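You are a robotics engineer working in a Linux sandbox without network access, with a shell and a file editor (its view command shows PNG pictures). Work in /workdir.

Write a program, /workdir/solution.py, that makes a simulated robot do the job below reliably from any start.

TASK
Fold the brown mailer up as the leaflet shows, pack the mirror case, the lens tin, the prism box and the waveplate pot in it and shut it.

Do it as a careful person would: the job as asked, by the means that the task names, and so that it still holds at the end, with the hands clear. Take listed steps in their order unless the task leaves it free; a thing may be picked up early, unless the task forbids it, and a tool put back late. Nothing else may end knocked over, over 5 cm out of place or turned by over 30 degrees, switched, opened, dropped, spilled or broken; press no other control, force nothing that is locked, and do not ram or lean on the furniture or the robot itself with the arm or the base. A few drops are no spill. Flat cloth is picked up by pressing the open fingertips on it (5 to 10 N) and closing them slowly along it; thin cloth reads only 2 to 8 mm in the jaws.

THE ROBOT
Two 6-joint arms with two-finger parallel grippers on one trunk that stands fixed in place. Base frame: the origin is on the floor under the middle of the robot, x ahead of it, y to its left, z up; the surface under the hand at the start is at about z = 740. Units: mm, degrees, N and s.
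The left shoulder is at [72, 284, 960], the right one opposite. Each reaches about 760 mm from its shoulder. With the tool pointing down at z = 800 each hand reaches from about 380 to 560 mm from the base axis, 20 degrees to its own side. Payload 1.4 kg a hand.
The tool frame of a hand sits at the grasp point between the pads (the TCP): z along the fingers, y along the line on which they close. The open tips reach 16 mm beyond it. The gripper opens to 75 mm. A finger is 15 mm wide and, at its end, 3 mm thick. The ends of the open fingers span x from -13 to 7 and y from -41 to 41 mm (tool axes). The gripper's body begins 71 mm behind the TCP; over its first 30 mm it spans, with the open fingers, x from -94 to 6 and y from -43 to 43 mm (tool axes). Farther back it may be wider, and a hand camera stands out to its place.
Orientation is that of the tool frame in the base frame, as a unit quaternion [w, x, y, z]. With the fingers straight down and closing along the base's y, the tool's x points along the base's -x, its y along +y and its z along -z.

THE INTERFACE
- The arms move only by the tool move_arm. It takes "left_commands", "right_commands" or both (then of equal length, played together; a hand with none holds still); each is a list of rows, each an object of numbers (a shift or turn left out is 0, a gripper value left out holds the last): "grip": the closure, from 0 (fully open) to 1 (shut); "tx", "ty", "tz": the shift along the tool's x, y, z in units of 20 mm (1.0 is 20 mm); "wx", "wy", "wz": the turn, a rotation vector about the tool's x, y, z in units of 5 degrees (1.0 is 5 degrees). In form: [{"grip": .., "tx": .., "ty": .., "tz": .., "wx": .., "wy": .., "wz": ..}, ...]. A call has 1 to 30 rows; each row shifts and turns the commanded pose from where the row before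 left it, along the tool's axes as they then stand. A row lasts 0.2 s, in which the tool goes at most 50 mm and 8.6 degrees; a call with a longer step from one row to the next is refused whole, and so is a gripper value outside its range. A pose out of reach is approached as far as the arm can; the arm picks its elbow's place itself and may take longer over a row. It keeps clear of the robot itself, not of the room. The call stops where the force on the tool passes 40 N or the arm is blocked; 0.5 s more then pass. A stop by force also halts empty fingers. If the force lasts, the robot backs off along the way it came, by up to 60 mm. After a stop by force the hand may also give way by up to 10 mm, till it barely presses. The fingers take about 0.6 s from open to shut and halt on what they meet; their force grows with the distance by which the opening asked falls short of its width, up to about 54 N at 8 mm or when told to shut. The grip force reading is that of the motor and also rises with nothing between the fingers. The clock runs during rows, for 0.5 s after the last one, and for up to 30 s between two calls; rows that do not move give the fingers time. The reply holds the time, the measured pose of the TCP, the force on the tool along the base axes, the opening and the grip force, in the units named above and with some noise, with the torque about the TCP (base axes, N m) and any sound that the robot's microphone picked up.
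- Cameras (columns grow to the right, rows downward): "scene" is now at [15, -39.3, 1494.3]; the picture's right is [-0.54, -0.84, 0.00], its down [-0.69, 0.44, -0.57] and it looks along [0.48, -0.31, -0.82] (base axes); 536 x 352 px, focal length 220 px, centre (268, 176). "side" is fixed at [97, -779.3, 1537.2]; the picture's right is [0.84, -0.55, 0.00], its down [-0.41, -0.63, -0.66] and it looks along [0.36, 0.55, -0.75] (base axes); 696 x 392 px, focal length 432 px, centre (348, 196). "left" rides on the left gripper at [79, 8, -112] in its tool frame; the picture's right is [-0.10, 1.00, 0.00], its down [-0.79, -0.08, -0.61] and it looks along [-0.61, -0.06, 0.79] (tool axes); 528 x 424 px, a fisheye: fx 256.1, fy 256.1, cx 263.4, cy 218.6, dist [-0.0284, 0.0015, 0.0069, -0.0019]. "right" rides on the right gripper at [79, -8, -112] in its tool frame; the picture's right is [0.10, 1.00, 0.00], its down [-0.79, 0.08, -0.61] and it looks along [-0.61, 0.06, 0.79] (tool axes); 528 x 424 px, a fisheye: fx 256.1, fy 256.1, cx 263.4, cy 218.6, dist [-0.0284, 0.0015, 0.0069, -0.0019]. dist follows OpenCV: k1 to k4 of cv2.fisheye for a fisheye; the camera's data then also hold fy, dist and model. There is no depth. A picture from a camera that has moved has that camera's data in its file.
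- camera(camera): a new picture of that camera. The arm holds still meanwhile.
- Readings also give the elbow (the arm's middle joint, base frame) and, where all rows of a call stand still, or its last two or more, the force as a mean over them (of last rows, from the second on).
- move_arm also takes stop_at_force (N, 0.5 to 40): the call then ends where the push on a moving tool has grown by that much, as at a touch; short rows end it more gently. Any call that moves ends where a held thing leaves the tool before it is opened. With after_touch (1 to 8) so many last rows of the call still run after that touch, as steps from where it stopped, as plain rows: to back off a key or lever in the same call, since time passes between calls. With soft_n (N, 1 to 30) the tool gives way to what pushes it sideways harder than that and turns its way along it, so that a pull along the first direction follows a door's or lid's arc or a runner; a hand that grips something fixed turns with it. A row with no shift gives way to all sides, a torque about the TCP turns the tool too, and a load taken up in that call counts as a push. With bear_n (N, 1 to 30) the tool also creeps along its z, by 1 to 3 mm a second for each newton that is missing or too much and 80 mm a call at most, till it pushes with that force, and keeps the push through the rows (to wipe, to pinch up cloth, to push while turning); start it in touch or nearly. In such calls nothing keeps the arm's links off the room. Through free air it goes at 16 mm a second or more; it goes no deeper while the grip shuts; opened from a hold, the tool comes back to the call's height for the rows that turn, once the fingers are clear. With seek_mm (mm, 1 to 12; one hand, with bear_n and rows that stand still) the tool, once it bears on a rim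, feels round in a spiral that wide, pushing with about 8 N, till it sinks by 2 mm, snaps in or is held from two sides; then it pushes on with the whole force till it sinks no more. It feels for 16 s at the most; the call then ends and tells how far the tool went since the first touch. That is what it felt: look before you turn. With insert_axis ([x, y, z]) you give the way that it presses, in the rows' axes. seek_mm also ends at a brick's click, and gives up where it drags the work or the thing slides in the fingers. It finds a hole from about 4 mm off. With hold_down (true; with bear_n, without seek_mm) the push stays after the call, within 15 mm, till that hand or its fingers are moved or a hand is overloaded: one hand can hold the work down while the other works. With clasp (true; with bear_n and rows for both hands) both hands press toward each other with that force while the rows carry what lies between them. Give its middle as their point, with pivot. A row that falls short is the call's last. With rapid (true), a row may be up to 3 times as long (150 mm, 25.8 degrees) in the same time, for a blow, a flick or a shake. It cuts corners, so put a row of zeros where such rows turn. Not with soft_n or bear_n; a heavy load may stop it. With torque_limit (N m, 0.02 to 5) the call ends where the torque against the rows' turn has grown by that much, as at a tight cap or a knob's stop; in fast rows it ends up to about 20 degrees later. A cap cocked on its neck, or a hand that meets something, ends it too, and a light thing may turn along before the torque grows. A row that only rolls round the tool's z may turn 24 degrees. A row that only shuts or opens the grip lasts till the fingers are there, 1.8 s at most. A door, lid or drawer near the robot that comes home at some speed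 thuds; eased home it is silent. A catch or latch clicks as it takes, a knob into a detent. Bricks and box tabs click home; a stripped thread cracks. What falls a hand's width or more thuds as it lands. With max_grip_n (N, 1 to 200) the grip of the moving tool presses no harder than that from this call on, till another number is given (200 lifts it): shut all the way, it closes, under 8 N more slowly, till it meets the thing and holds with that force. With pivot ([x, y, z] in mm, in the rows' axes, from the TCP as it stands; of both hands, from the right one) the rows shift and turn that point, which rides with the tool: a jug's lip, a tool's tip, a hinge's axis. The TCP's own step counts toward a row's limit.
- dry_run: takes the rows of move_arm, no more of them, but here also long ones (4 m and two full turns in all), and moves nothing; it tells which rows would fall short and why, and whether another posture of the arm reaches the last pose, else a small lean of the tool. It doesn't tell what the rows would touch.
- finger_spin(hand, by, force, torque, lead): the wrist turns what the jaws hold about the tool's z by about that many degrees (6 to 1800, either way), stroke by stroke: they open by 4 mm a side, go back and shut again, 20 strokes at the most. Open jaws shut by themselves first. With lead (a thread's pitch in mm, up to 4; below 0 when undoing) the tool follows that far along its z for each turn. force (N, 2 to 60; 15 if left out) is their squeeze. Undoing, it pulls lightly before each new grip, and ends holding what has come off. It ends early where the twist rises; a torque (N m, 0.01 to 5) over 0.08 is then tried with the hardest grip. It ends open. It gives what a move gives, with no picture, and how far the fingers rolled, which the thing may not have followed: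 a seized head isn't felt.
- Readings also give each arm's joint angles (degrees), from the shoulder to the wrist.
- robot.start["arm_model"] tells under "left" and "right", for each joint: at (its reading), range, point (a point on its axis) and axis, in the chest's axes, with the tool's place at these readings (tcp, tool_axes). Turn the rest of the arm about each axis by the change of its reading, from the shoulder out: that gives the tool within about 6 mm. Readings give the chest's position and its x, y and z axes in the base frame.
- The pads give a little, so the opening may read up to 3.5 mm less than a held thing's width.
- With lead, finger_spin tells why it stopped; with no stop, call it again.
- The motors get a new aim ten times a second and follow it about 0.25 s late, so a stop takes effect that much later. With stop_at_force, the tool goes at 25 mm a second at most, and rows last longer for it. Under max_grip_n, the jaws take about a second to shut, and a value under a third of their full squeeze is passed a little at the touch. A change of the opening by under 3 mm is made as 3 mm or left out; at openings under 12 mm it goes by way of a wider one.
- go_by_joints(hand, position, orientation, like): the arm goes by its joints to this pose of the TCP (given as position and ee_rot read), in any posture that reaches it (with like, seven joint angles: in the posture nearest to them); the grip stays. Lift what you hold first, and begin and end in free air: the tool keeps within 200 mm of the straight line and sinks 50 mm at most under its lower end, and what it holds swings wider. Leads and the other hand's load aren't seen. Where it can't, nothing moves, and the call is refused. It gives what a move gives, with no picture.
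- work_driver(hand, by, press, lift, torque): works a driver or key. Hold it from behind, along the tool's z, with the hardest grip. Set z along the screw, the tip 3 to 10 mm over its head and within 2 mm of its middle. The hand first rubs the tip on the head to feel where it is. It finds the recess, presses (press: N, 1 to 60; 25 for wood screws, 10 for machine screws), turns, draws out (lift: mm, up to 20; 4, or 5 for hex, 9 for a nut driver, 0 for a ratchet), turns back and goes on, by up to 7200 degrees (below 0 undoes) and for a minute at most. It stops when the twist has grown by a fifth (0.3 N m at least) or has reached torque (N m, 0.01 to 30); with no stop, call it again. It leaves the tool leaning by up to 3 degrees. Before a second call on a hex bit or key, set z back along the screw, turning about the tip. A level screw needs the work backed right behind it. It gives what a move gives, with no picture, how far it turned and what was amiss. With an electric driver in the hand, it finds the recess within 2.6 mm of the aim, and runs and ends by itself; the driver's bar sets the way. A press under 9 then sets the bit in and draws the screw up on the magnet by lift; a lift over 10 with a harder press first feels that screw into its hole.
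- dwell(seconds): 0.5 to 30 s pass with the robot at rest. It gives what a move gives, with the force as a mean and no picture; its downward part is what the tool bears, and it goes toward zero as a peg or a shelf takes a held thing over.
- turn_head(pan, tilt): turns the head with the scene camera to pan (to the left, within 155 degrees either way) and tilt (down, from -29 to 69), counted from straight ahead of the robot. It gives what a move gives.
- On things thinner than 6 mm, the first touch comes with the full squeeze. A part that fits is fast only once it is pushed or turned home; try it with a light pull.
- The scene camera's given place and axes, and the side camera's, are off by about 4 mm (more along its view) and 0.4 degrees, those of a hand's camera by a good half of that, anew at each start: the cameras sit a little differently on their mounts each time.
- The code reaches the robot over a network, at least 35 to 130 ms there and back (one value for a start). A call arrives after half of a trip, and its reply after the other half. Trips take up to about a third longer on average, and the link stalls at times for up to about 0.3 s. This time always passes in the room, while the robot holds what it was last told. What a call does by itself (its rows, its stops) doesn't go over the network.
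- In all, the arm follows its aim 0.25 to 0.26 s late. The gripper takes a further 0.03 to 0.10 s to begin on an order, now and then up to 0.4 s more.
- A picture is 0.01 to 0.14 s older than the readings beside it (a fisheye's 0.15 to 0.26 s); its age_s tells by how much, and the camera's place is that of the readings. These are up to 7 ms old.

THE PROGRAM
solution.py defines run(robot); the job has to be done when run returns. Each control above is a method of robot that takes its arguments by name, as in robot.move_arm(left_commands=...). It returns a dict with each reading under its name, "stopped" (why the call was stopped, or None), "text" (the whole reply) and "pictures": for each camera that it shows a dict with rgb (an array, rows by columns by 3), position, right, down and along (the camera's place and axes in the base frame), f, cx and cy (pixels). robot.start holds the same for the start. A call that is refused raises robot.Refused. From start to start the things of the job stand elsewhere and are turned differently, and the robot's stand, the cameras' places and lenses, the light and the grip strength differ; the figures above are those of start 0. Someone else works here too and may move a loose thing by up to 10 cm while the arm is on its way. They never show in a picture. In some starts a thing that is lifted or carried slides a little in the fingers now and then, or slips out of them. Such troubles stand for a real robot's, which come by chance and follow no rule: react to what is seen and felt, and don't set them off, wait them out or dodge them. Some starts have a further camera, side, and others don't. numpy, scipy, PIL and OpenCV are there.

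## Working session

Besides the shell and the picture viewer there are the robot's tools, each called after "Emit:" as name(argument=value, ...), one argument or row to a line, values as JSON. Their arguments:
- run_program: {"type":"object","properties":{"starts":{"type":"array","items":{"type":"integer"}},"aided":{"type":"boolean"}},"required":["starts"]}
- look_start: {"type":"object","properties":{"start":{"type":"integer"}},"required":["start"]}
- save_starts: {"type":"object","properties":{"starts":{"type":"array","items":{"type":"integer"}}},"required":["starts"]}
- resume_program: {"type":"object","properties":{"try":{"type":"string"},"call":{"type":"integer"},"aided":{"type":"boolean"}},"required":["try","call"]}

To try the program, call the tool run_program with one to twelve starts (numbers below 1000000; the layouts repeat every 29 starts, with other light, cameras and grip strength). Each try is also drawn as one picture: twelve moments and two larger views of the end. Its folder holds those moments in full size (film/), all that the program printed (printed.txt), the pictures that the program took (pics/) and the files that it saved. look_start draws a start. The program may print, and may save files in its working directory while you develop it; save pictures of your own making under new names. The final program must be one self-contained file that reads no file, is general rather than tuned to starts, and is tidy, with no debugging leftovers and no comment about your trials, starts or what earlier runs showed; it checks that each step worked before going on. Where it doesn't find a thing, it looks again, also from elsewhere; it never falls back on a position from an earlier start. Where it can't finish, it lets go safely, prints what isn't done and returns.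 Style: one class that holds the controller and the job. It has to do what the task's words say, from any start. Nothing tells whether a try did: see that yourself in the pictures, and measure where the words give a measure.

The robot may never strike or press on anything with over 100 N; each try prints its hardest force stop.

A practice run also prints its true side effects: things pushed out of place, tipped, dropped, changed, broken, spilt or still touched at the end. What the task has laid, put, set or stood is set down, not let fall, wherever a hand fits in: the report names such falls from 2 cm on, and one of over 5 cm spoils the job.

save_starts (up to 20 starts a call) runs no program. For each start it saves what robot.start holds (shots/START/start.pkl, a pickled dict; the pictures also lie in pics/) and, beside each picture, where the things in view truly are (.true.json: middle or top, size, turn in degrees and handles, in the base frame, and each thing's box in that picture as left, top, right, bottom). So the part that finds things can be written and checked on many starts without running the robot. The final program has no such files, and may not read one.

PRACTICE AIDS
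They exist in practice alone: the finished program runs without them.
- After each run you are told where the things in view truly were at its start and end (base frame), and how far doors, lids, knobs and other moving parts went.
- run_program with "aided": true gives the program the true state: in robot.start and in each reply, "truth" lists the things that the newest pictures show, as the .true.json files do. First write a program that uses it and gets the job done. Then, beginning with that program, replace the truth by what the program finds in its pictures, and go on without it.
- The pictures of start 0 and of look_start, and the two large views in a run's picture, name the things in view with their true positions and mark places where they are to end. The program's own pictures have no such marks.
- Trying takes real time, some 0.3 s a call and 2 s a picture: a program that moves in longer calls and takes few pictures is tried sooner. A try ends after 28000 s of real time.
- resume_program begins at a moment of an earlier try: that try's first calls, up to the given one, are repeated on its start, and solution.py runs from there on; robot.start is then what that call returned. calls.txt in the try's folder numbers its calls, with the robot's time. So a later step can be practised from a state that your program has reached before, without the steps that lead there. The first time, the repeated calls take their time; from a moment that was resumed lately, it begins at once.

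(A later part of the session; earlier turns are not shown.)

```bash
cd /workdir && cat src/c_fold.py
```

```text
    # ------------------------------------------------------------------ holding the mailer

    def assign(self, worker):
        """Mirrors the waypoints for this hand to work on its own side. Gives it and the holding hand."""
        self.side = SIDE[worker]
        return worker, OTHER[worker]

    def hold(self, hand, point, axes, force, **spreads):
        """Pins the mailer to the table with shut fingertips, and looks whether it still lies as it did."""
        for _ in range(3):
            self.swing({hand: aim((*point[:2], 125), axes, width=0)})
            self.move({hand: [aim(np.add(point, (0, 0, 12)), axes)]})
            self.move({hand: [aim(point, axes), aim(point, axes, (0, 0, -force))]}, mm=5)
            before = self.mailer, self.angles
            if self.locate(place=6, **spreads) and abs(self.miss(hand)[2]) < 10:
                self.mailer, self.angles = before     # measured without the arm's shadow
                return
            self.rise(hand, height=125)
        raise RuntimeError('the mailer cannot be held down')

    def rise(self, *hands, height=110.):
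        """Takes the load off the fingertips and lifts them straight up."""
        paths = {}
        for hand in hands:
            tool = self.true_chain(hand, self.arms[hand].joints)[0]
            x, y, z = apply(tool, (0, 0, TIP))
            paths[hand] = [aim((x, y, level), tool[:3, :3]) for level in (z + 3, max(TABLE + height, z + 3))]
        self.move(paths, WORLD)

    def pinching(self, height=35., force=(0, 0, 0), width=0., y=-67.):
        """The waypoint of the hand that holds the mailer by its front wall."""
        return aim((self.grip, y, height), lean(0, -10, -1), force, width)

    def pinch(self, hand, grip):
        """Takes the front wall between the fingers, at an X."""
        self.release()
        self.assign(OTHER[hand])
        self.grip = grip
        for _ in range(3):
            self.locate(back_wall=5, front_wall=3, lid=2)
            self.swing({hand: self.pinching(102, width=44, y=-72)})
            self.move({hand: [self.pinching(width=44)]})
            self.move({hand: [self.pinching()]}, still=3)
            self.note('pinch', hand)
            self.holder = hand
            if .8 < self.now[hand + '_width'] < 4.5 and abs(self.miss(hand)[2]) < 10:
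                return
            self.unpinch()
        raise RuntimeError('the front wall does not come between the fingers')

    def unpinch(self):
        hand, self.holder = self.holder, None
        self.move({hand: [self.pinching()]})
        self.move({hand: [self.pinching(width=30)]}, still=2)
        self.move({hand: [self.pinching(102, width=30)]})

    def release(self):
        hand = self.holder
        if hand:
            self.unpinch()
            self.withdraw(hand)

    def take_hold(self, worker):
        """Pins the mailer by its front wall with the other hand, for this hand to work on its side."""
        holder = OTHER[worker]
        for _ in range(3):
            if not self.lies_at(UPRIGHT + (5, 0, 0), 22, 7):
                self.carry(holder, UPRIGHT + (10, 0, 0))
            elif self.holder == holder:
                return
            self.pinch(holder, -68)
            self.move({holder: [self.pinching(force=(0, 0, -15))]})
            if self.locate(place=4, back_wall=3, front_wall=2):
                return
        raise RuntimeError('the mailer does not stay where it is held')

    def lies_at(self, goal, mm, degrees):
        return np.hypot(*self.mailer[:2, 3] - goal[:2]) < mm and abs(wrap(goal[2] - yaw_of(self.mailer))) < degrees

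    def withdraw(self, hand):
        """Takes a hand that is above the mailer over to its own side."""
        self.swing({hand: aim((SIDE[hand] * self.side * 230, -60, 150), lean(90))})

    def carry(self, hand, goal):
        """Slides the mailer by its front wall to a place [x, y, yaw], and lets go of it."""
        if self.holder != hand:
            self.pinch(hand, -36)
        start = np.r_[self.mailer[:2, 3], yaw_of(self.mailer)]
        change = np.r_[goal[:2] - start[:2], wrap(goal[2] - start[2])]
        mirror = np.diag([self.side, 1., 1., 1.])
        path = [self.in_base(self.pinching(), flat(*start + change * share) @ mirror) for share in np.linspace(0, 1, 9)]
        self.move({hand: path}, WORLD, mm=20, degrees=4, still=1)
        self.mailer = flat(*goal)
        self.release()

    # ------------------------------------------------------------------ folding

    def lift_front_edge(self, worker, holder):
        """Presses a pad against the flat blank's front edge and lifts all up to the back wall. Tells whether it held."""
        def holding(pull=0.):
            return aim((-10, 105, 5), lean(0, 0, 25), (0, -pull, -17))

        def lifting(angle, push=0., lift=0., radius=195.4, down=0.):
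            point, normal, along = swept((-35, 66.4, 1.5), (0, -1, 0), angle, radius)
            return aim(point, lean(0, 0, angle / 2 - 14), lift * normal - push * along - (0, 0, down), 30, -15)

        self.swing({worker: aim((-35, -150, 70), lean(0, 0, -10), width=30)})
        self.move({worker: [lifting(4, radius=204)]})
        # A first small lift leaves the edge a little off the table, so that the pad sits deeper for the second.
        for angles in ((1, 3, 8), (1, 3, 8, 16, 24, 33)):
            self.move({worker: [lifting(0, radius=201), lifting(0, radius=201, down=4), lifting(0, 4, down=6),
                                lifting(0, 8, down=5)], holder: [holding()] * 3 + [holding(4)]}, mm=4, still=1)
            self.note('edge', worker)
            for angle in angles:
                self.move({worker: [lifting(angle, 8, min(1.8, .3 + angle / 8))]}, mm=3 + angle / 4)
                if self.miss(worker)[1] > 20:
                    self.note('slipped', worker)
                    self.move({worker: [lifting(angle + 8)], holder: [holding()]})
                    return False
            self.note('lift', worker)
            self.move({worker: [lifting(.7 * angle, 6, 1), lifting(.4 * angle, 4, .5), lifting(.27 * angle, 2),
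                                lifting(.27 * angle, radius=203)], holder: [holding(3), holding()]}, mm=12)
        self.move({worker: [lifting(9, radius=220)]})
        return True

    @staticmethod
    def front_wall(angle, radius, slant, push):
        point, normal, _ = swept((25, -66.4, 1.5), (0, -1, 0), angle, radius, 4)
        return aim(point, lean(0, 0, slant), push * normal, 0)

    def loosen_walls(self, worker):
        """Creases the back and front walls a little, so that fingertips fit under both ends of the blank."""
        worker, holder = self.assign(worker)
        self.hold(holder, (-10, 105, 5), lean(0, 0, 25), 17)
        if not any(self.lift_front_edge(worker, holder) for _ in range(4)):
            raise RuntimeError('the front edge slips off the fingertip')
        self.move({worker: [aim((25, y, z), lean(0, 0, -52), width=0) for y, z in ((-160, 35), (-145, 7), (-114, 7))]}, mm=12)
        self.move({holder: [aim((x, y, z), lean(0, 0, slant), (0, 0, -press)) for x, y, z, slant, press in (
            (-10, 105, 7, 25, 0), (-10, 105, 40, 25, 0), (-45, 10, 40, 10, 0), (-45, 10, 18, 10, 0))]})
        self.move({holder: [aim((-45, 10, 5), lean(0, 0, 10), (0, 0, -press)) for press in (0, 19)]}, mm=5)
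        self.note('floor held', holder, worker)
        self.move({worker: [self.front_wall(*row) for row in ((30, 50, -55, 3), (50, 50, -53, 4.5), (70, 52, -50, 5))]}, mm=10)
        self.note('hook', worker)
        if np.linalg.norm(self.miss(worker)[1:]) > 14:
            raise RuntimeError('the fingertip is not under the front wall')
        self.move({worker: [self.front_wall(50, 52, -52, 1.5), self.front_wall(25, 55, -55, 0), self.front_wall(20, 95, -55, 0)]},
                  mm=15)
        self.rise(holder, height=60)
        self.rise(worker, height=90)

    def fold_back_wall(self, holder):
        """Overfolds the back wall, with the lid on it, so that it springs back to upright."""
        holder, worker = self.assign(holder)

        def pushing(angle, radius, slant, push, inward=0.):
            point, normal, along = swept((0, 66.4, 1.5), (0, 1, 0), angle, radius, 4)
            return aim(point, lean(0, min(0, angle / 3.5 - 20), slant), push * normal - inward * along, 0)

        self.swing({worker: aim((0, 340, 80), lean(0, -20, 45))})
        self.hold(holder, (-30, -15, 5), lean(0, 0, -38), 17, front_wall=10, back_wall=8)
        self.move({worker: [aim((0, y, z), lean(0, -18, 52)) for y, z in ((335, 25), (330, 11), (303, 11))]}, mm=12)
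        self.move({worker: [pushing(*row) for row in (
            (12, 236, 55, .6), (22, 232, 55, 1), (35, 228, 57, 1.2), (50, 215, 60, 1.2), (65, 190, 60, 1.4),
            (75, 130, 55, 1.9), (82, 50, 48, 4), (100, 50, 38, 5), (120, 50, 30, 5), (130, 50, 25, 5, 1))]}, mm=17)
        self.note('BW 130', worker)
        self.move({holder: [aim((-30, y, z), lean(0, 0, slant)) for y, z, slant in (
            (-15, 6, -38), (-25, 22, -40), (-140, 95, -45), (-260, 120, -35))]}, mm=25)
        self.move({worker: [pushing(142, 50, 20, 7, 1.5), pushing(152, 50, 18, 8, 1.5)]}, mm=12)
        self.call('dwell', seconds=20)
        self.note('BW max', worker)
        self.move({worker: [pushing(*row) for row in (
            (140, 50, 20, 4, 1), (120, 50, 30, 2.5, 1), (100, 50, 35, 1), (85, 50, 45, 0), (65, 62, 50, 0))]}, mm=15)
        self.move({worker: [aim((0, 190, 80), lean(0, 0, 40))]})
        self.note('BW rest')

    def fold_front_wall(self, worker):
        """Overfolds the front wall, so that it springs back to upright."""
        worker, holder = self.assign(worker)
        self.hold(holder, (-45, 6, 5), lean(0, 0, 5), 19, back_wall=3)
        self.swing({worker: aim((25, -165, 70), lean(0, 0, -52), width=0)})
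        self.move({worker: [aim((25, y, 9), lean(0, 0, -52)) for y in (-145, -115)]}, mm=20)
        self.move({worker: [self.front_wall(*row) for row in (
            (35, 52, -55, 3), (60, 52, -52, 5), (90, 54, -46, 5), (120, 54, -46, 5), (150, 54, -48, 8))]}, mm=12)
        self.call('dwell', seconds=20)
        self.note('FW max', worker, holder)
        self.move({worker: [self.front_wall(130, 54, -46, 3), self.front_wall(100, 54, -46, 1.5), self.front_wall(70, 54, -46, 0),
                            aim((60, -200, 130), lean(0, 0, -35))]}, mm=15)
        self.rise(holder, height=110)
        self.home()
        self.note('FW rest')

    def fold_ears(self, worker):
        """Overfolds the two ears of one side, so that they spring back to square."""
        def pushing(end, angle, heading, x, y, behind, push=1.5):
            along, normal = polar(angle) * (1, -end), polar(angle)[::-1] * (-1, -end)
            point = (104.8, end * 66.4) + 45 * along - behind * normal
            return aim((*point, 26), lean(heading, x, y), (*push * normal, 0), 0)

        self.take_hold(worker)
        self.swing({worker: aim((215, 60, 110), lean(50, 36, 5), width=0)})
        self.move({worker: [aim((200, 110, 50), lean(50, 36, 5)), pushing(1, -38, 54, 36, 6, 7, 0)]})
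        self.move({worker: [pushing(1, *row) for row in (
            (0, 51, 38, 0, 7), (30, 49, 37, 0, 8), (60, 36, 37, -10, 9), (90, 35, 35, -15, 9),
            (125, 20, 24, -20, 8), (148, 16, 22, -26, 7))]}, mm=12)
        self.call('dwell', seconds=10)
        self.note('back ear', worker)
        self.move({worker: [pushing(1, 125, 20, 24, -20, 8, .7), pushing(1, 95, 35, 35, -15, 9, 0),
                            pushing(1, 70, 36, 37, -10, 9, 0), aim((200, -10, 90), lean(35, 25, -10))]}, mm=20)
        self.move({worker: [aim((150, -105, 90), lean(30, 5, -14)), pushing(-1, -38, 30, 5, -14, 8, 0)]})
        self.move({worker: [pushing(-1, *row) for row in (
            (0, 36, 3, -15, 6), (45, 35, 14, -14, 7), (90, 35, 20, 0, 9), (125, 30, 20, 7, 8),
            (146, 27, 20, 9, 7))]}, mm=12)
        self.call('dwell', seconds=10)
        self.note('front ear', worker)
        self.move({worker: [pushing(-1, 125, 30, 20, 7, 8, .7), pushing(-1, 95, 35, 20, 0, 9, 0),
                            pushing(-1, 70, 35, 18, -5, 9, 0), aim((200, -30, 120), lean(45, 10, 0))]}, mm=20)

    @staticmethod
    def rolling(point, x, y, width=0., force=(0, 0, 0)):
        """A waypoint for the inner fingertip of a hand that straddles a side wall."""
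        return aim(point, lean(90, x, y), force, width, width / 2)

    def outer_wall(self, angle, radius, x, y, push):
        point, normal, _ = swept((108.2, -10, 1.5), (1, 0, 0), angle, radius, 4)
        return self.rolling(point, x, y, 0, push * normal)

    def raise_side(self, worker):
        """Tips the mailer up by its front wall, slips a fingertip under a side flap and raises that."""
        holder = OTHER[worker]
        self.take_hold(worker)
        self.swing({worker: self.rolling((275, -15, 70), 52, -5)})
        self.move({holder: [self.pinching(), self.pinching(62, y=-63)],
                   worker: [self.rolling((265, -15, z), 52, -5) for z in (30, 6)]}, mm=15, still=1)
        self.move({worker: [self.rolling((233, -15, 6), 52, -5)],
                   holder: [self.pinching(62, (.7, 0, 0), y=-63)]}, mm=12)
        self.note('under', worker, holder)
        self.move({holder: [self.pinching(force=(1.5, 0, 0)), self.pinching(force=(1.5, 0, -16))],
                   worker: [self.outer_wall(12, 122, 52, -5, .8)]}, mm=8)
        self.note('down', worker, holder)
        self.move({worker: [self.outer_wall(*row, 1.3) for row in (
            (25, 120, 50, -5), (45, 117, 42, -10), (70, 110, 30, -15), (88, 105, 20, -20))]}, mm=12)
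        self.note('O up', worker)
        self.move({worker: [self.outer_wall(70, 112, 30, -15, .6), self.outer_wall(45, 120, 42, -10, 0),
                            self.rolling((250, 0, 120), 40, 0)]}, mm=20)

    def square_back_wall(self, worker):
        """Nudges the lid forward by its wing till the back wall is upright; friction in the crease keeps it so."""
        def behind(x, y, push=0.):
            return aim((x, y, 112), lean(90, 42, -6), (0, -push, 0), 0)

        self.take_hold(worker)
        self.swing({worker: behind(235, 20)})
        self.move({worker: [behind(215, 60), behind(190, 122), behind(128, 122)]})
        self.move({worker: [behind(128, 70, .5)]}, mm=10, still=3)
        self.note('nudge', worker)
        self.move({worker: [behind(128, 80), behind(128, 100)]}, mm=4)
        self.move({worker: [behind(200, 100), behind(240, 20)]}, mm=25)

    def roll_side(self, worker):
        """Stands an outer wall up, rolls the inner wall over the ears and pulls its tabs into their slots."""
        def topping(angle, behind, width, push):
            point, normal, _ = swept((108.2, -3, 64.5), (1, 0, 0), angle, 33, behind)
            return self.rolling(point, 20, -20, width, push * normal)

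        def lowering(angle, slant, radius, push, margin):
            point, normal, _ = swept((101.4, -3, 64.5), (1, 0, 0), angle, radius, 1.5)
            return self.rolling(point, slant, -20, (110 + margin - point[0]) / polar(slant)[0], (0, 0, push * normal[2]))

        def squeezing(height, pull=0., width=None, x=104.8):
            return aim((x, -3, height), lean(90, 0, -20), (0, 0, -pull), width)

        if worker in self.locked:
            return
        self.take_hold(worker)
        self.swing({worker: self.rolling((275, -15, 80), 48, -8)})
        self.move({worker: [self.outer_wall(15, 150, 48, -8, 0), self.outer_wall(24, 115, 46, -10, 0)]})
        self.move({worker: [self.outer_wall(*row) for row in (
            (55, 108, 38, -12, .8), (72, 102, 30, -15, 1.4), (89, 96, 20, -20, 1.8))]}, mm=12)
        self.move({worker: [topping(*row) for row in (
            (100, 4, 0, 3.5), (120, 4, 30, 4), (145, 3.5, 56, 4), (165, 3, 56, 4), (182, 2, 56, 4))]}, mm=6, still=1)
        self.note('T', worker)
        self.move({worker: [lowering(*row) for row in (
            (200, 17, 35, 4, 5), (220, 10, 42, 3, 4), (235, 5, 52, 2, 4), (242, 0, 59, 1, 4))]}, mm=5, still=1)
        self.note('I', worker)
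        self.move({worker: [squeezing(14, 0, 24, 98)]}, still=2)
        # The fingers have to slide down the outer wall while they take the inner one along, so the squeeze must be mild.
        self.clicks, width = 0, 7.5
        for _ in range(4):
            self.move({worker: [squeezing(17, 0, width)]}, still=6)
            squeeze = self.now[worker + '_finger_force']
            self.note(f'pinch {squeeze}', worker)
            self.move({worker: [squeezing(*row) for row in ((14, 5), (12, 9), (10, 13), (8, 18))]}, mm=1, still=2)
            self.note('drag', worker)
            self.move({worker: [squeezing(13), squeezing(13, 0, 22)]}, still=3)
            if self.clicks > 1:
                break
            width -= 1.5 * (squeeze < 22)
        self.move({worker: [aim((104.8, -35, 110), lean(90, 0, -20))]})
        if self.clicks:
            self.angles.update({f'{worker} outer wall': 90, f'{worker} wall top': 85, f'{worker} inner wall': 95,
                                'back wall': 89, 'front wall': 90})
            self.locked.append(worker)
        self.withdraw(worker)

    def straighten(self):
        """Brings the box back to the table's middle if it has strayed, and lets go of its front wall."""
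        if self.holder or not self.lies_at(UPRIGHT, 16, 5):
            self.carry(self.holder or self.first, UPRIGHT)
            self.locate(lid=4, left_wing=5, right_wing=5)

    def hold_wall(self, holder):
        """Pins the mailer by the top of a side wall, clear of the lid's way."""
        self.hold(holder, (-105.5, -5, 68), lean(90, -30, -5), 26, lid=2)

    def fold_wing(self, worker):
        """Overfolds a wing of the upright lid, so that it springs back to just past square."""
        def pushing(angle, heading, x, y, push, behind=4.):
            cos, sin = polar(angle)
            point = (96.6 + 38 * cos + behind * sin, 68 - 2.5 * push * cos - 38 * sin + behind * cos, 104)
            return aim(point, lean(heading, x, y), (-push * sin, -push * cos, 0), 0)

        self.straighten()
        worker, holder = self.assign(worker)
        if self.packed:
            self.hold_wall(holder)
        else:
            self.hold(holder, (-42, -24, 5), lean(0, -14, -4), 19, lid=2)
        self.swing({worker: aim((215, 20, 120), lean(65, 45, 0), width=0)})
        self.move({worker: [aim((180, 88, 108), lean(65, 50, 8)), pushing(-20, 65, 50, 10, 0)]})
        self.move({worker: [pushing(*row) for row in (
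            (0, 65, 50, 12, 2.5), (30, 65, 50, 14, 3.8), (60, 60, 50, 12, 3.8), (90, 55, 48, 5, 3.8),
            (120, 40, 48, -3, 3.8), (150, 22, 46, -18, 3.8), (168, 13, 40, -33, 4, 3))]}, mm=8)
        self.call('dwell', seconds=8)
        self.note('wing max', worker)
        self.move({worker: [pushing(150, 22, 46, -18, 2.5), pushing(120, 40, 48, -3, .8), pushing(85, 55, 48, 5, 0),
                            aim((200, -10, 130), lean(60, 40, 0))]}, mm=15)
        self.rise(holder, height=130)
        self.withdraw(holder)

    def fold_tuck(self, worker):
        """Takes the tuck flap by its faces and folds it, while the lid bends back out of the way."""
        def gripping(lid, tuck, width, depth=33., pull=0.):
            hinge, normal, _ = swept((20, 68, 64.5), (0, 1, 0), 90 + lid, 129.6)
            point = swept(hinge, (0, 1, 0), 90 + lid + tuck, depth)[0]
            return aim(point, turn(lid + tuck) @ lean(180, 45), -pull * normal, width)

        self.straighten()
        worker, holder = self.assign(worker)
        self.hold_wall(holder)
        above = gripping(0, 0, 60, 80)
        self.swing({worker: aim((200, 0, 250), lean(130, 40, 0), width=60)})
        self.move({worker: [above, gripping(0, 0, 60)]})
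        self.move({worker: [gripping(0, 0, 0)]}, still=3)
        self.note('tuck grip', worker)
        self.move({worker: [gripping(-.41 * tuck, tuck, 0, pull=3) for tuck in (15, 40, 65, 90, 110)]}, mm=10, degrees=4,
                  still=3)
        self.note('tuck max', worker)
        self.move({worker: [gripping(-35, 85, 0, pull=1.5), gripping(-22, 60, 0)]}, mm=10)
        self.move({worker: [gripping(-22, 60, 40)]}, still=2)
        self.move({worker: [gripping(-22, 60, 40, 85), aim((220, 20, 230), lean(130, 40, 0))]})
        self.rise(holder, height=130)
        self.home()

    def shut_lid(self, worker):
        """Draws the lid down with one fingertip, while the other keeps the tuck flap folded till it is inside."""
        def hooking(lid, inset, out, tilt, width, push=0., behind=1.5, squeeze=0.):
            point, normal, along = swept((0, 68, 64.5), (0, 1, 0), 90 + lid, 129.6 - inset, behind)
            axes = turn(tilt) @ lean(180, out)
            return aim(point - 7 * axes[:, 0], axes, push * normal - squeeze * along, width, -width / 2)

        def spanning(lid, tuck, push, squeeze):
            ahead, below = 42 * polar(tuck)
            rise = np.degrees(np.arcsin(below / 52))
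            return hooking(lid, 52 * polar(rise)[0] - ahead, 25, lid - 90 + rise, 52, push, squeeze=squeeze)

        self.straighten()
        worker, holder = self.assign(worker)
        self.hold_wall(holder)
        self.swing({worker: aim((200, 60, 280), lean(150, 40, 0), width=75)})
        self.move({worker: [hooking(-22, -45, 45, 0, 75, behind=12), hooking(-22, 12, 45, 0, 75, behind=12)]})
        self.guide({worker: [hooking(*row) for row in (
            (-5, 16, 40, 0, 75, 1), (20, 16, 32, -5, 75, 1.8), (46, 15, 27, -12, 75, 1.8), (46, 15, 27, -12, 52, 1.8))]
            + [spanning(*row) for row in (
                (47, 75, 1.5, 2.5), (49, 95, 1.2, 4), (52, 110, 1.2, 5), (62, 112, 1.2, 5), (71, 108, 1.2, 5))]},
            (0, 1, 1), mm=8, degrees=4)
        self.move({worker: [spanning(71, 100, 0, 0), aim((0, -45, 150), lean(180, 25, -15), width=60)]}, mm=10)
        self.press_lid(worker)
        self.rise(holder, height=130)
        self.home()

    def press_lid(self, worker):
        def pressing(y, height, force=0.):
            return aim((0, y, height), lean(150, 15, -5), (0, 0, -force), 0)

        self.swing({worker: pressing(-40, 160)})
        self.move({worker: [pressing(-45, 100, 3), pressing(-50, 68, 5), pressing(-50, 68, 8)]}, mm=8, still=2)
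        self.note('pressed', worker)
        self.rise(worker, height=140)
```

```bash
cd /workdir && sed -n 1,185p src/b_arm.py
```

```text
class MailerPacker:
    """Drives the two arms and does the job. A step that cannot be done raises a RuntimeError."""

    def __init__(self, robot):
        self.robot = robot
        self.now = robot.start
        self.arms = {hand: self.new_arm(hand) for hand in HANDS}
        self.mailer = flat(420, 0, 0)   # the mailer frame in the base frame
        self.angles = {}          # how far the mailer's creases are folded
        self.eye_error = np.zeros(6)   # how the scene camera sits off its given pose
        self.side = 1             # -1 while waypoints are mirrored, for the mailer's other side
        self.views = []           # where the hand cameras stood over the flat blank
        self.lies = []            # the places [x, y, yaw] at which the flat blank has lain
        self.things = {}          # the places [x, y, yaw] of the things that are not packed yet
        self.parked = {}          # where things have been set aside
        self.locked = []          # the sides whose tabs have clicked home
        self.packed = []
        self.table = None         # the bare part of the table's map
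        self.clutter = []         # spots that look like card but are not the mailer
        self.first = 'right'      # the hand at the blank's front while it lies sideways
        self.holder = None        # the hand that holds the mailer by its front wall
        self.grip = 0.            # the X at which that hand has the wall
        self.carrying = None      # the hand that carries a thing, the thing, where it lay and the hand's pitch
        self.clicks = 0
        for hand in HANDS:
            self.resync(hand)

    # ------------------------------------------------------------------ arms

    def new_arm(self, hand):
        model = self.now['arm_model'][hand]
        chest = pose(self.now['chest position'], np.array(self.now['chest axes']).T)
        axes = unit(np.array(model['axis'])[JOINTS] @ chest[:3, :3].T)
        cross = np.cross(np.eye(3), axes[:, None])
        tool = pose(model['tcp'], Rotation.from_matrix(np.array(model['tool_axes']).T).as_matrix())
        return SimpleNamespace(zero=np.array(model['at'])[JOINTS], limits=np.array(model['range'])[JOINTS],
                               points=apply(chest, np.array(model['point'])[JOINTS]), axes=axes,
                               cross=cross, tool=chest @ tool, errors=ERROR_MEAN.copy(), width=75.)

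    def chain(self, hand, joints):
        """The tool's pose as the robot reads it at these joints, and the joints' points and axes."""
        arm = self.arms[hand]
        angles = np.radians(joints - arm.zero)[:, None, None]
        turns = np.eye(3) + np.sin(angles) * arm.cross + (1 - np.cos(angles)) * (arm.cross @ arm.cross)
        axes, place, points, directions = np.eye(3), np.zeros(3), np.zeros((6, 3)), np.zeros((6, 3))
        for i in range(6):
            points[i], directions[i] = axes @ arm.points[i] + place, axes @ arm.axes[i]
            axes = axes @ turns[i]
            place = points[i] - axes @ arm.points[i]
        return pose(place, axes) @ arm.tool, points, directions

    def true_chain(self, hand, joints, errors=None):
        """The same for the true tool, which the errors of the readings put elsewhere."""
        arm = self.arms[hand]
        errors = arm.errors if errors is None else errors
        tool, points, directions = self.chain(hand, joints + errors[:6])
        lever = apply(tool, (-30, 0, -150)) - points[2:4]
        weight = .015 * (lever[:, 1] * directions[2:4, 0] - lever[:, 0] * directions[2:4, 1])
        sag = np.r_[0, 0, -errors[8:10] * weight, 0, 0]
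        tool, points, directions = self.chain(hand, joints + errors[:6] + sag)
        tilt = turn(*errors[6:8])
        foot = pose(arm.points[0] - tilt @ arm.points[0] + errors[16:], tilt)
        return foot @ tool, apply(foot, points), directions @ tilt.T

    def safe_range(self, hand):
        """The lowest and highest readings of the joints that keep off their stops, which misread joints meet early."""
        arm = self.arms[hand]
        low, high = arm.limits.T + np.maximum(7 - np.outer((1, -1), arm.errors[:6]), 1.5) * ((1,), (-1,))
        low[2] = 30
        return low, high

    def solve(self, hand, target, joints, chain=None):
        """The joints nearest to a pose of the tool, and by how much the fingertips miss it."""
        low, high = self.arms[hand].limits.T if chain else self.safe_range(hand)
        chain = chain or self.true_chain
        for _ in range(30):
            tool, points, directions = chain(hand, joints)
            tip = apply(tool, (0, 0, TIP))
            miss = np.r_[apply(target, (0, 0, TIP)) - tip, turn_of(target[:3, :3] @ tool[:3, :3].T) / 2]
            slopes = np.r_[np.radians(np.cross(directions, tip - points).T), directions.T / 2]
            free = np.ones(6)
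            for _ in range(2):
                usable = slopes * free
                step = np.linalg.solve(usable.T @ usable + .002 * np.eye(6), usable.T @ miss)
                free *= ~((joints <= low) & (step < 0) | (joints >= high) & (step > 0))
            if np.abs(step).max() < .01:
                break
            joints = np.clip(joints + step * min(1, 15 / np.abs(step).max()), low, high)
        return joints, np.linalg.norm(miss)

    def posture(self, hand, target):
        """Solves for a pose of the tool from the arm's usual posture, wherever the arm is now."""
        away = apply(target, (-44, 0, -190))[:2] - self.arms[hand].points[0][:2]
        bearing = np.degrees(np.arctan2(away[1], away[0]))
        pitch = np.degrees(np.arctan2(target[:2, 2] @ unit(away), -target[2, 2]))
        rest = turn(z=-bearing) @ turn(*pitch * polar(bearing + 90)) @ target[:3, :3]
        roll = np.clip(np.degrees(np.arctan2(rest[1, 0], -rest[0, 0])), -115, 115)
        return self.solve(hand, target, np.array([SIDE[hand] * bearing, 25, 95, 55, 90, SIDE[hand] * roll]))

    def read_tool(self, hand):
        w, x, y, z = self.now[hand + '_ee_rot']
        return pose(self.now[hand + '_position'], Rotation.from_quat([x, y, z, w]).as_matrix())

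    def read_joints(self, hand):
        joints = np.array(self.now[hand + '_joint angles'])[JOINTS]
        return self.solve(hand, self.read_tool(hand), joints, self.chain)[0]

    def tool(self, hand):
        """The true pose of the tool in the base frame."""
        joints = self.read_joints(hand)
        strain = self.solve(hand, self.arms[hand].command, joints, self.chain)[0] - joints
        return self.true_chain(hand, joints - FLEX * strain)[0]

    def tip(self, hand):
        """The point between the fingertips in the mailer frame."""
        return apply(inverse(self.work()) @ self.tool(hand), (0, 0, TIP))

    def miss(self, hand):
        """How far the fingertips are from their last waypoint, in the mailer frame."""
        wanted = self.true_chain(hand, self.arms[hand].joints)[0]
        return self.tip(hand) - apply(inverse(self.work()) @ wanted, (0, 0, TIP))

    def work(self):
        """The mailer frame, mirrored to the side that is being worked on."""
        return self.mailer @ np.diag([self.side, 1., 1., 1.])

    def resync(self, hand):
        """Takes where the arm has got to as its command, as the robot does after a stop."""
        arm = self.arms[hand]
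        arm.command, arm.joints = self.read_tool(hand), self.read_joints(hand)
        arm.force, arm.slack = np.zeros(3), np.zeros(6)

    def call(self, name, **arguments):
        try:
            reply = getattr(self.robot, name)(**arguments)
        except self.robot.Refused as refusal:
            raise RuntimeError(f'{name} was refused: {refusal}') from refusal
        if 'left_position' in reply:
            self.now = reply
        self.clicks += ' '.join(re.findall(r'heard: (.*)', reply['text'])).count('click')
        return reply

    def in_base(self, point, frame=None):
        """A waypoint of a frame, by default the mailer's, in the base frame."""
        frame = self.work() if frame is None else frame
        mirror = np.diag([1., np.sign(np.linalg.det(frame)), 1., 1.])
        return SimpleNamespace(pose=frame @ point.pose @ mirror, force=frame[:3, :3] @ point.force, width=point.width)

    def move(self, paths, frame=None, mm=35., degrees=6., still=0):
        """Takes hands through their waypoints together, in straight lines, by so many mm and degrees a row at most.

        Waypoints are in the mailer frame unless another is given.
        """
        count = max(map(len, paths.values()))
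        routes = {}
        for hand, path in paths.items():
            arm = self.arms[hand]
            routes[hand] = route = [SimpleNamespace(pose=self.true_chain(hand, arm.joints)[0], force=arm.force, width=arm.width)]
            for point in path + path[-1:] * (count - len(path)):
                route.append(self.in_base(point, frame))
                route[-1].width = route[-2].width if point.width is None else point.width
        steps = {hand: [(self.arms[hand].joints,)] for hand in paths}
        for leg in range(count):
            legs = {hand: route[leg:leg + 2] for hand, route in routes.items()}
            size = max(max(np.linalg.norm(b.pose[:3, 3] - a.pose[:3, 3]) / mm, np.linalg.norm(b.force - a.force) / 3,
                           np.linalg.norm(turn_of(inverse(a.pose) @ b.pose)) / degrees) for a, b in legs.values())
            for hand, (a, b) in legs.items():
                for share in np.linspace(0, 1, int(size - 1e-3) + 2)[1:]:
                    step = blend(a, b, share)
                    joints, miss = self.solve(hand, step.pose, steps[hand][-1][0])
                    if miss > 6:
                        raise RuntimeError(f'the {hand} hand cannot reach {step.pose[:3, 3].round()}')
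                    steps[hand].append((joints, step.force, step.width))
        self.send({hand: [self.command(hand, *step) for step in route[1:] + route[-1:] * still]
                   for hand, route in steps.items()})

    def spheres(self, hand, joints):
        """Spheres [x, y, z, radius] that together hold an arm at these joints."""
        tool, points, directions = self.true_chain(hand, joints)
        half = self.arms[hand].width / 2
        housing = points[4] + 64 * directions[4] * np.sign(directions[4] @ (points[4] - points[5]))
        wrist, palm, camera, bracket, *fingers = apply(tool, [
            (-44, 0, -200), (-44, 0, -95), (84, 0, -116), (0, 0, -120),
            (-30, -half - 10, -60), (-30, half + 10, -60), (0, -half, 8), (0, half, 8)])
```

```bash
cd /workdir && cat src/d_see.py src/f_job.py
```

```text
    # ------------------------------------------------------------------ the scene camera

    def glance(self):
        """A picture from the scene camera, with the camera's true pose."""
        picture = self.call('camera', camera='scene')['pictures']['scene']
        return picture, camera_pose(picture) @ shift(self.eye_error)

    def hidden(self, camera, low, shape, step):
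        """The part of a top view of the table that the robot hides."""
        mask = np.zeros(shape, np.uint8)
        mask[:, :max(0, int((cast(camera, TRUNK_EDGE)[0] - low[0]) / step))] = 1
        for hand in HANDS:
            for *point, radius in self.spheres(hand, self.read_joints(hand)):
                scale = (camera[2, 3] - TABLE) / (camera[2, 3] - point[2])
                middle = ((cast(camera, np.array(point)) - low) / step).round().astype(int)
                cv2.circle(mask, middle.tolist(), int((radius + 12) * scale / step), 1, -1)
        return mask > 0

    def card_view(self, picture, camera, low, size, step):
        """A top view of how much each spot looks like brown card, and where it shows either card or table.

        Card in shade is less brown, so each spot is compared with the card next to it.
        """
        image = top_view(picture, camera, low, size, step)
        light = image.mean(-1)
        seen = (light > 12) & ~self.hidden(camera, low, light.shape, step)
        warmth = (image[..., 0] - image[..., 2]) / (image[..., 0] + image[..., 2])
        lit = seen & (light > .6 * np.percentile(light[seen], 70))
        rough = warmth - np.percentile(warmth[lit], 30)
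        table = lit & ~grow(blur(rough, 4 / step) > .1, 12 / step) & (rough > -.1)
        local = [blur(values * table, 50 / step) / (blur(table, 50 / step) + 1e-6) for values in (warmth, light)]
        warmth -= local[0]
        usual = np.median(warmth[lit & (warmth > .1)])
        smooth = blur(warmth, 2 / step)
        nearby = cv2.dilate(smooth * seen, np.ones((int(14 / step) | 1,) * 2))
        card = np.clip(warmth / np.clip(nearby, .5 * usual, usual), ~grow(smooth < .35 * usual, 6 / step), 1)
        for x, y, radius in self.clutter + [(*place[:2], 45) for place in self.things.values()]:
            rows, columns = np.ogrid[:len(seen), :len(seen[0])]
            seen &= np.hypot(low[0] + step * columns - x, low[1] + step * rows - y) > radius
        dark = blur(light, 2 / step) < .66 * local[1]
        return card, seen & ~grow(dark & ~grow(card > .6, 3 / step), 3 / step)

    @staticmethod
    def silhouette(camera, frame, angles, low, shape, step):
        """The mailer as the camera sees it against the table, in a top view."""
        mask = np.zeros((shape[0] * 3, shape[1] * 3), np.uint8)
        for corners in panel_corners(angles):
            fill(mask, (cast(camera, apply(frame, corners)) - low) / step * 3 + 1, 255)
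        return cv2.resize(mask, shape[::-1], interpolation=cv2.INTER_AREA) / np.float32(255)

    def search_mailer(self, picture, camera, angles, yaws):
        """The mailer's rough frame, anywhere on the table, at one of these yaws."""
        low, step = np.array([-200., -900.]), 6.
        card, seen = self.card_view(picture, camera, low, (1300, 1800), step)
        evidence, middle, best = ((2 * card - 1) * seen).astype(np.float32), apply(self.mailer, MIDDLE)[:2], []
        for yaw in yaws:
            frame = flat(*middle, yaw) @ pose(np.negative(MIDDLE))
            template = self.silhouette(camera, frame, angles, middle - 390, (130, 130), step)
            _, score, _, corner = cv2.minMaxLoc(cv2.matchTemplate(evidence, template, cv2.TM_CCORR))
            best.append((score, *(frame[:2, 3] + low + np.multiply(corner, step) + 390 - middle), yaw))
        return flat(*max(best)[1:])

    def fit_mailer(self, picture, camera, mailer, angles, spreads):
        """Fits the mailer's silhouette from a frame and angles on. spreads names what may change: creases,
        'place' or the 'camera'. The result tells how much of the outline agrees with the card that is seen.
        """
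        step, low = 2., mailer[:2, 3] + 40 * mailer[:2, 1] - 380
        card, seen = self.card_view(picture, camera, low, (760, 760), step)
        measured = [name for name in spreads if name in PANELS]
        spread = np.r_[np.full(3, spreads.get('place', 0.)), np.multiply((4, 4, 6, .4, .4, .4), spreads.get('camera', 0.)),
                       [spreads[name] for name in measured], 1]
        nudges = np.r_[1, 1, .4, 1, 1, 3, .08, .08, .3, [.4 if name in ('back wall', 'lid') else 1.5 for name in measured], 0]
        free = np.flatnonzero(spread)

        def state(values):
            changed = {name: angles.get(name, 0) + value for name, value in zip(measured, values[9:])}
            return mailer @ shift([*values[:2], 0, 0, 0, values[2]]), {**angles, **changed}

        def drawn(values):
            frame, folds = state(values)
            return self.silhouette(camera, inverse(camera @ shift(values[3:9]) @ inverse(camera)) @ frame, folds,
                                   low, card.shape, step)

        def missed(values, sigma):
            model = drawn(values)
            edge = np.hypot(*np.gradient(blur(model, 1), step))
            return model, edge, blur((card - blur(model, 1) - values[-1] * edge) * seen, sigma)

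        def cost(values, miss, limit):
            return limit ** 2 * np.arctan((miss / limit) ** 2).sum() + ((values[free] / spread[free]) ** 2).sum()

        values = np.zeros(len(spread))
        for sigma, limit in [(8, 1), (8, 1), (5, .5), (5, .5), (3, .3), (2, .3), (1.5, .2), (1, .2), (1, .2)]:
            model, edge, miss = missed(values, sigma)
            changes = [(drawn(values + nudges * (np.arange(len(values)) == i)) - model) / nudges[i] for i in free[:-1]]
            slopes = np.array([blur(blur(change, 1) * seen, sigma) for change in changes] + [blur(edge * seen, sigma)])
            slopes, prior = slopes.reshape(len(free), -1), 1 / spread[free] ** 2
            weighted = slopes / (1 + (miss.ravel() / limit) ** 4)
            stride = np.zeros(len(values))
            stride[free] = np.linalg.solve(weighted @ slopes.T + np.diag(prior), weighted @ miss.ravel() - prior * values[free])
            values = min((values + share * stride for share in (0, .3, 1, 1.8)),
                         key=lambda tried: cost(tried, missed(tried, sigma)[2], limit))
        model = drawn(values) > .5
        wrong = (model != (card > .5)) & seen
        rim = grow(model, 5) & grow(~model, 5) & seen
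        return SimpleNamespace(state=state(values), eye=values[3:9], agrees=1 - wrong[rim].mean(), wrong=wrong.sum())

    def locate(self, *outcomes, **spreads):
        """Finds the mailer again, and tells whether it lies where it did.

        The outcomes are sets of angles that its creases may have by now. The spreads name the
        creases to be measured, with how many degrees they may be off those.
        """
        spreads = {'place': 10, **creases(**spreads)}
        guesses = [{**self.angles, **outcome} for outcome in outcomes or [{}]]
        for _ in range(2):
            picture, camera = self.glance()
            fits = [self.fit_mailer(picture, camera, self.mailer, angles, spreads) for angles in guesses]
            if max(fit.agrees for fit in fits) < .86:
                yaws = yaw_of(self.mailer) + np.arange(-40, 41, 4)
                fits += [self.fit_mailer(picture, camera, self.search_mailer(picture, camera, angles, yaws), angles, spreads)
                         for angles in guesses]
            fit = min(fits, key=lambda fit: fit.wrong)
            self.report(fits, fit, spreads)
            if fit.agrees > .7:
                change = inverse(self.mailer) @ fit.state[0]
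                self.mailer, self.angles = fit.state
                return np.hypot(*change[:2, 3]) < 14 and abs(yaw_of(change)) < 5
        raise RuntimeError('the mailer is not to be seen as it should be')

    def survey(self):
        """Finds the flat blank, and what else on the table looks like card."""
        self.call('turn_head', pan=0, tilt=60)
        self.home()
        picture, camera = self.glance()
        self.mailer = self.search_mailer(picture, camera, {}, range(0, 360, 4))
        self.locate(place=20)
        card, seen = self.card_view(picture, camera, MAP_LOW, MAP_SIZE, MAP_STEP)
        blank = grow(self.silhouette(camera, self.mailer, {}, MAP_LOW, card.shape, MAP_STEP) > 0, 12 / MAP_STEP)
        count, patches = cv2.connectedComponents(((card > .5) & seen & ~blank).astype(np.uint8))
        for patch in range(1, count):
            (x, y), radius = cv2.minEnclosingCircle(np.argwhere(patches == patch)[:, ::-1].astype(np.float32))
            x, y = MAP_LOW + MAP_STEP * np.array([x, y])
            if x > 600 and abs(y) < 450 and radius > 3:
                self.clutter.append((x, y, MAP_STEP * radius + 8))

    # ------------------------------------------------------------------ laying the blank out

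    def calibrate(self, views):
        """Learns the errors of the arms and of the scene camera from views of the flat blank."""
        self.lies.append([*self.mailer[:2, 3], yaw_of(self.mailer)])
        middle, known = apply(self.mailer, MIDDLE), len(self.views)
        start = self.mailer
        for hand in HANDS:
            out = -SIDE[hand]
            for x, y, z, heading, ahead, outward in views:
                point = (x, out * y + .5 * middle[1], z)
                heading = out * heading + .5 * np.degrees(np.arctan2(middle[1], 400))
                self.swing({hand: aim(point, lean(heading, ahead, out * outward), width=75)}, WORLD, still=2)
                self.view_blank(hand)
            self.home(hand)
        self.mailer = start
        self.locate()
        stayed = np.abs(self.mailer - start)[:2, 3].max() < 4 and abs(yaw_of(inverse(start) @ self.mailer)) < 1
        worked = stayed and all(sum(view[0] == hand for view in self.views[known:]) > 1 for hand in HANDS)
        if not worked:
            del self.views[known:]
        self.fit_arms()
        if not worked:
            raise RuntimeError('the hand cameras have not seen the blank lie still')
        self.mailer = self.placed
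        self.eye_error += self.fit_mailer(*self.glance(), self.mailer, {}, {'camera': 1}).eye

    def stroke(self, goal):
        """Plans as much of the way to a lie as two fingertips can slide the blank: their tracks on the table."""
        start = np.r_[apply(self.mailer, MIDDLE)[:2], yaw_of(self.mailer)]
        end = np.r_[apply(flat(*goal), MIDDLE)[:2], start[2] + wrap(goal[2] - start[2])]
        spots = np.array([(x, y, CARD + 1) for x in range(-220, 221, 20) for y in range(-110, 301, 20)
                          if abs(x) < (85 if y > 115 else 230 if abs(y) < 50 else 145)]) - MIDDLE
        apart = np.linalg.norm(spots[:, None] - spots, axis=-1)
        for share in (1, .7, .5, .35, .2):
            lies = np.linspace(start, start + share * (end - start), 6)
            tracks = np.array([apply(flat(*lie), spots) for lie in lies])
            strain = {}
            for hand in HANDS:
                distances = self.facing(hand, tracks)[1]
                fits = ((tracks[..., 0] > 305) & (distances > 245) & (distances < 535)).all(0)
                strain[hand] = np.where(fits, np.maximum(distances.max(0) - 430, 0), np.inf)
            clear = (tracks[:, :, None, 1] - tracks[:, None, :, 1]).min(0) > 180
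            merit = np.where(clear & (apart > 250), np.minimum(apart, 330) - .5 * (strain['left'][:, None] + strain['right']), -np.inf)
            if merit.max() > -np.inf:
                pair = np.unravel_index(merit.argmax(), merit.shape)
                return {hand: tracks[:, spot] for hand, spot in zip(HANDS, pair)}, flat(*lies[-1]) @ pose(np.negative(MIDDLE))
        raise RuntimeError('the mailer is out of reach')

    def slide(self, goal, press=6.):
        """Presses two fingertips on the flat blank and slides it toward a lie."""
        def touching(hand, point, height=0., force=(0, 0, 0)):
            bearing, distance = self.facing(hand, point)
            return aim(point + (0, 0, height), turn(z=bearing) @ lean(0, -np.clip((distance - 380) / 5, 0, 30)), force, 0)

        tracks, frame = self.stroke(goal)
        paths = {hand: [touching(hand, point, 0, (.5 * press + .4) * along - (0, 0, press))
                        for point, along in zip(track, unit(np.gradient(track, axis=0)))] for hand, track in tracks.items()}
        self.swing({hand: touching(hand, track[0], 90) for hand, track in tracks.items()}, WORLD)
        self.move({hand: [touching(hand, track[0], 12)] for hand, track in tracks.items()}, WORLD)
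        self.move({hand: [touching(hand, track[0]), touching(hand, track[0], 0, (0, 0, -press)), paths[hand][0]]
                   for hand, track in tracks.items()}, WORLD, mm=5)
        self.move({hand: path[1:-1] for hand, path in paths.items()}, WORLD, mm=12)
        self.guide({hand: path[-1:] for hand, path in paths.items()}, (1, 1, 0), WORLD, mm=12)
        self.move({hand: [touching(hand, track[-1], 0, (0, 0, -press))] for hand, track in tracks.items()}, WORLD)
        self.rise(*HANDS, height=90)
        self.mailer = frame
        self.home()
        self.locate(place=25)

    def find_blank(self):
        """Finds the flat blank, learns from it and chooses to which side its lid is to point."""
        self.survey()
        self.calibrate(FIRST_VIEWS)
        self.first = min(HANDS, key=lambda hand: abs(wrap(SIDEWAYS[hand][2] - yaw_of(self.mailer))))

    def clear_table(self):
        """Sets aside the things that are in the way of the folding or hard to reach."""
        self.find_things()
        self.table = self.bare_table()
        for attempt in range(8):
            crowded = self.crowded(SIDEWAYS[self.first])
            waiting = [name for name in self.things if not self.is_ready(name, crowded)]
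            if waiting:
                self.set_aside(waiting[attempt % len(waiting)], crowded)
                self.find_things()

    def lay_out(self):
        """Slides the blank to the table's middle, with its lid to one side."""
        for _ in range(6):
            if self.lies_at(SIDEWAYS[self.first], 14, 4.5):
                self.calibrate(SECOND_VIEWS)
                return
            self.slide(SIDEWAYS[self.first])

    # ------------------------------------------------------------------ checks

    def blank_is_known(self):
        self.locate(place=25)
        return bool(self.views)

    def table_is_clear(self):
        self.locate(place=25)
        crowded = self.crowded(SIDEWAYS[self.first])
        return len(self.things) == len(THINGS) and all(self.is_ready(name, crowded) for name in self.things)

    def blank_is_laid_out(self):
        self.locate()
        return self.lies_at(SIDEWAYS[self.first], 20, 6)

    def walls_are_loose(self, _):
        self.locate(*[creases(front_wall=front, back_wall=back) for front, back in ((28, 8), (5, 8), (0, 0))],
                    place=6, front_wall=6, back_wall=2)
        return self.angles['front wall'] > 14 and self.angles['back wall'] > 3

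    def back_wall_stands(self, _):
        self.locate(*[creases(back_wall=angle, left_back_ear=-angle / 9, right_back_ear=-angle / 9) for angle in (86, 50, 8)],
                    front_wall=5, back_wall=10, lid=3)
        return self.angles['back wall'] > 78

    def front_wall_stands(self, _):
        self.locate(*[creases(front_wall=angle, left_front_ear=-angle / 9, right_front_ear=-angle / 9) for angle in (87, 55, 20)],
                    front_wall=10, back_wall=5, lid=2)
        return self.angles['front wall'] > 74

    def ears_are_in(self, worker):
        ears = f'{worker} front ear', f'{worker} back ear'
        self.locate(dict.fromkeys(ears, 90), dict.fromkeys(ears, 0), place=6, back_wall=5)
        return self.angles[ears[1]] > 45

    def side_is_raised(self, worker):
        wall = f'{worker} outer wall'
        self.locate({wall: 40}, {wall: 0}, place=6, back_wall=3, **{wall: 8})
        return self.angles[wall] > 26

    def back_wall_is_square(self, _):
        self.locate(creases(back_wall=88), {}, place=4, back_wall=5)
        return self.angles['back wall'] > 85

    def side_is_locked(self, worker):
        panels = [f'{worker} {name}' for name in ('outer wall', 'wall top', 'inner wall')]
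        self.locate(*[dict(zip(panels, angles)) for angles in ((90, 85, 95), (45, 50, 25), (40, 0, 0))], place=6, lid=2)
        return worker in self.locked and self.angles[panels[0]] > 80

    def wing_is_folded(self, worker):
        wing = f'{worker} wing'
        self.locate(*[{wing: angle} for angle in (102, 60, 5)], lid=4, **{wing: 10})
        return self.angles[wing] > 94

    def flap_is_folded(self, _):
        self.locate(creases(lid=-15, tuck_flap=55), {}, lid=6, tuck_flap=10)
        return self.angles['tuck flap'] > 35

    def is_packed(self, name):
        """A thing counts as packed once it has been taken over the box and is not seen outside that."""
        self.look_inside(THINGS)
        self.find_things()
        self.locate(lid=3, tuck_flap=3, left_wing=6, right_wing=6)
        return name in self.packed

    def is_shut(self, _):
        self.locate(creases(lid=90, tuck_flap=90), creases(lid=45, tuck_flap=60), creases(lid=-10, tuck_flap=55), lid=8, tuck_flap=5)
        return self.angles['lid'] > 84

    # ------------------------------------------------------------------ the job

    def steps(self):
        """The steps in their order: what each is for, its action, its check and what both are given."""
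        first, second = self.first, OTHER[self.first]
        return [
            ('find the blank', self.find_blank, self.blank_is_known),
            ('clear the table', self.clear_table, self.table_is_clear),
            ('lay the blank out', self.lay_out, self.blank_is_laid_out),
            ('loosen the walls', self.loosen_walls, self.walls_are_loose, first),
            ('stand the back wall up', self.fold_back_wall, self.back_wall_stands, first),
            ('stand the front wall up', self.fold_front_wall, self.front_wall_stands, first),
            *[(f'fold the {hand} ears in', self.fold_ears, self.ears_are_in, hand) for hand in (first, second)],
            *[(f'raise the {hand} side', self.raise_side, self.side_is_raised, hand) for hand in (second, first)],
            ('square the back wall', self.square_back_wall, self.back_wall_is_square, first),
            *[(f'roll the {hand} side in', self.roll_side, self.side_is_locked, hand) for hand in (first, second)],
            *[(f'fold the {hand} wing', self.fold_wing, self.wing_is_folded, hand) for hand in (first, second)],
            ('fold the tuck flap', self.fold_tuck, self.flap_is_folded, second),
            *[(f'pack the {name}', self.put_in, self.is_packed, name) for name in SLOTS],
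            ('shut the lid', self.shut_lid, self.is_shut, 'left'),
        ]

    def retreat(self):
        """Sets down what is carried, lets go of the mailer, draws the fingers out of it and takes both hands home."""
        with suppress(RuntimeError):
            if self.carrying:
                self.take_back()
        self.carrying = self.holder = None
        for hand in HANDS:
            tool, width = self.true_chain(hand, self.arms[hand].joints)[0], self.now[hand + '_width']
            width = min(75, width + 20) if width > .8 else 0
            with suppress(RuntimeError):
                self.move({hand: [aim(apply(tool, (0, 0, TIP - 2)), tool[:3, :3], width=width)]}, WORLD, still=2)
                self.move({hand: [aim(apply(tool, (0, 0, TIP - 60)), tool[:3, :3])]}, WORLD, mm=15)
            with suppress(RuntimeError):
                self.rise(hand, height=120)
        self.home()

    def attempt(self, purpose, action, check, *arguments):
        """Tries a step once, and tells whether it has worked. After a mishap it frees the hands and looks again."""
        try:
            action(*arguments)
            return check(*arguments)
        except RuntimeError as mishap:
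            print(f'Trying to {purpose}: {mishap}')
            self.note(f'MISHAP {purpose}: {mishap}')
        self.retreat()
        check(*arguments)
        return False

    def do_job(self):
        for number in range(len(self.steps())):
            step = self.steps()[number]
            try:
                if not any(self.attempt(*step) for _ in range(TRIES)):
                    raise RuntimeError(f'I could not {step[0]}')
            except RuntimeError as trouble:
                with suppress(RuntimeError):
                    self.retreat()
                print(f'Stopped: {trouble}. Not done:', '; '.join(step[0] for step in self.steps()[number:]))
                return
        print('The mailer is folded, packed and shut.')
```

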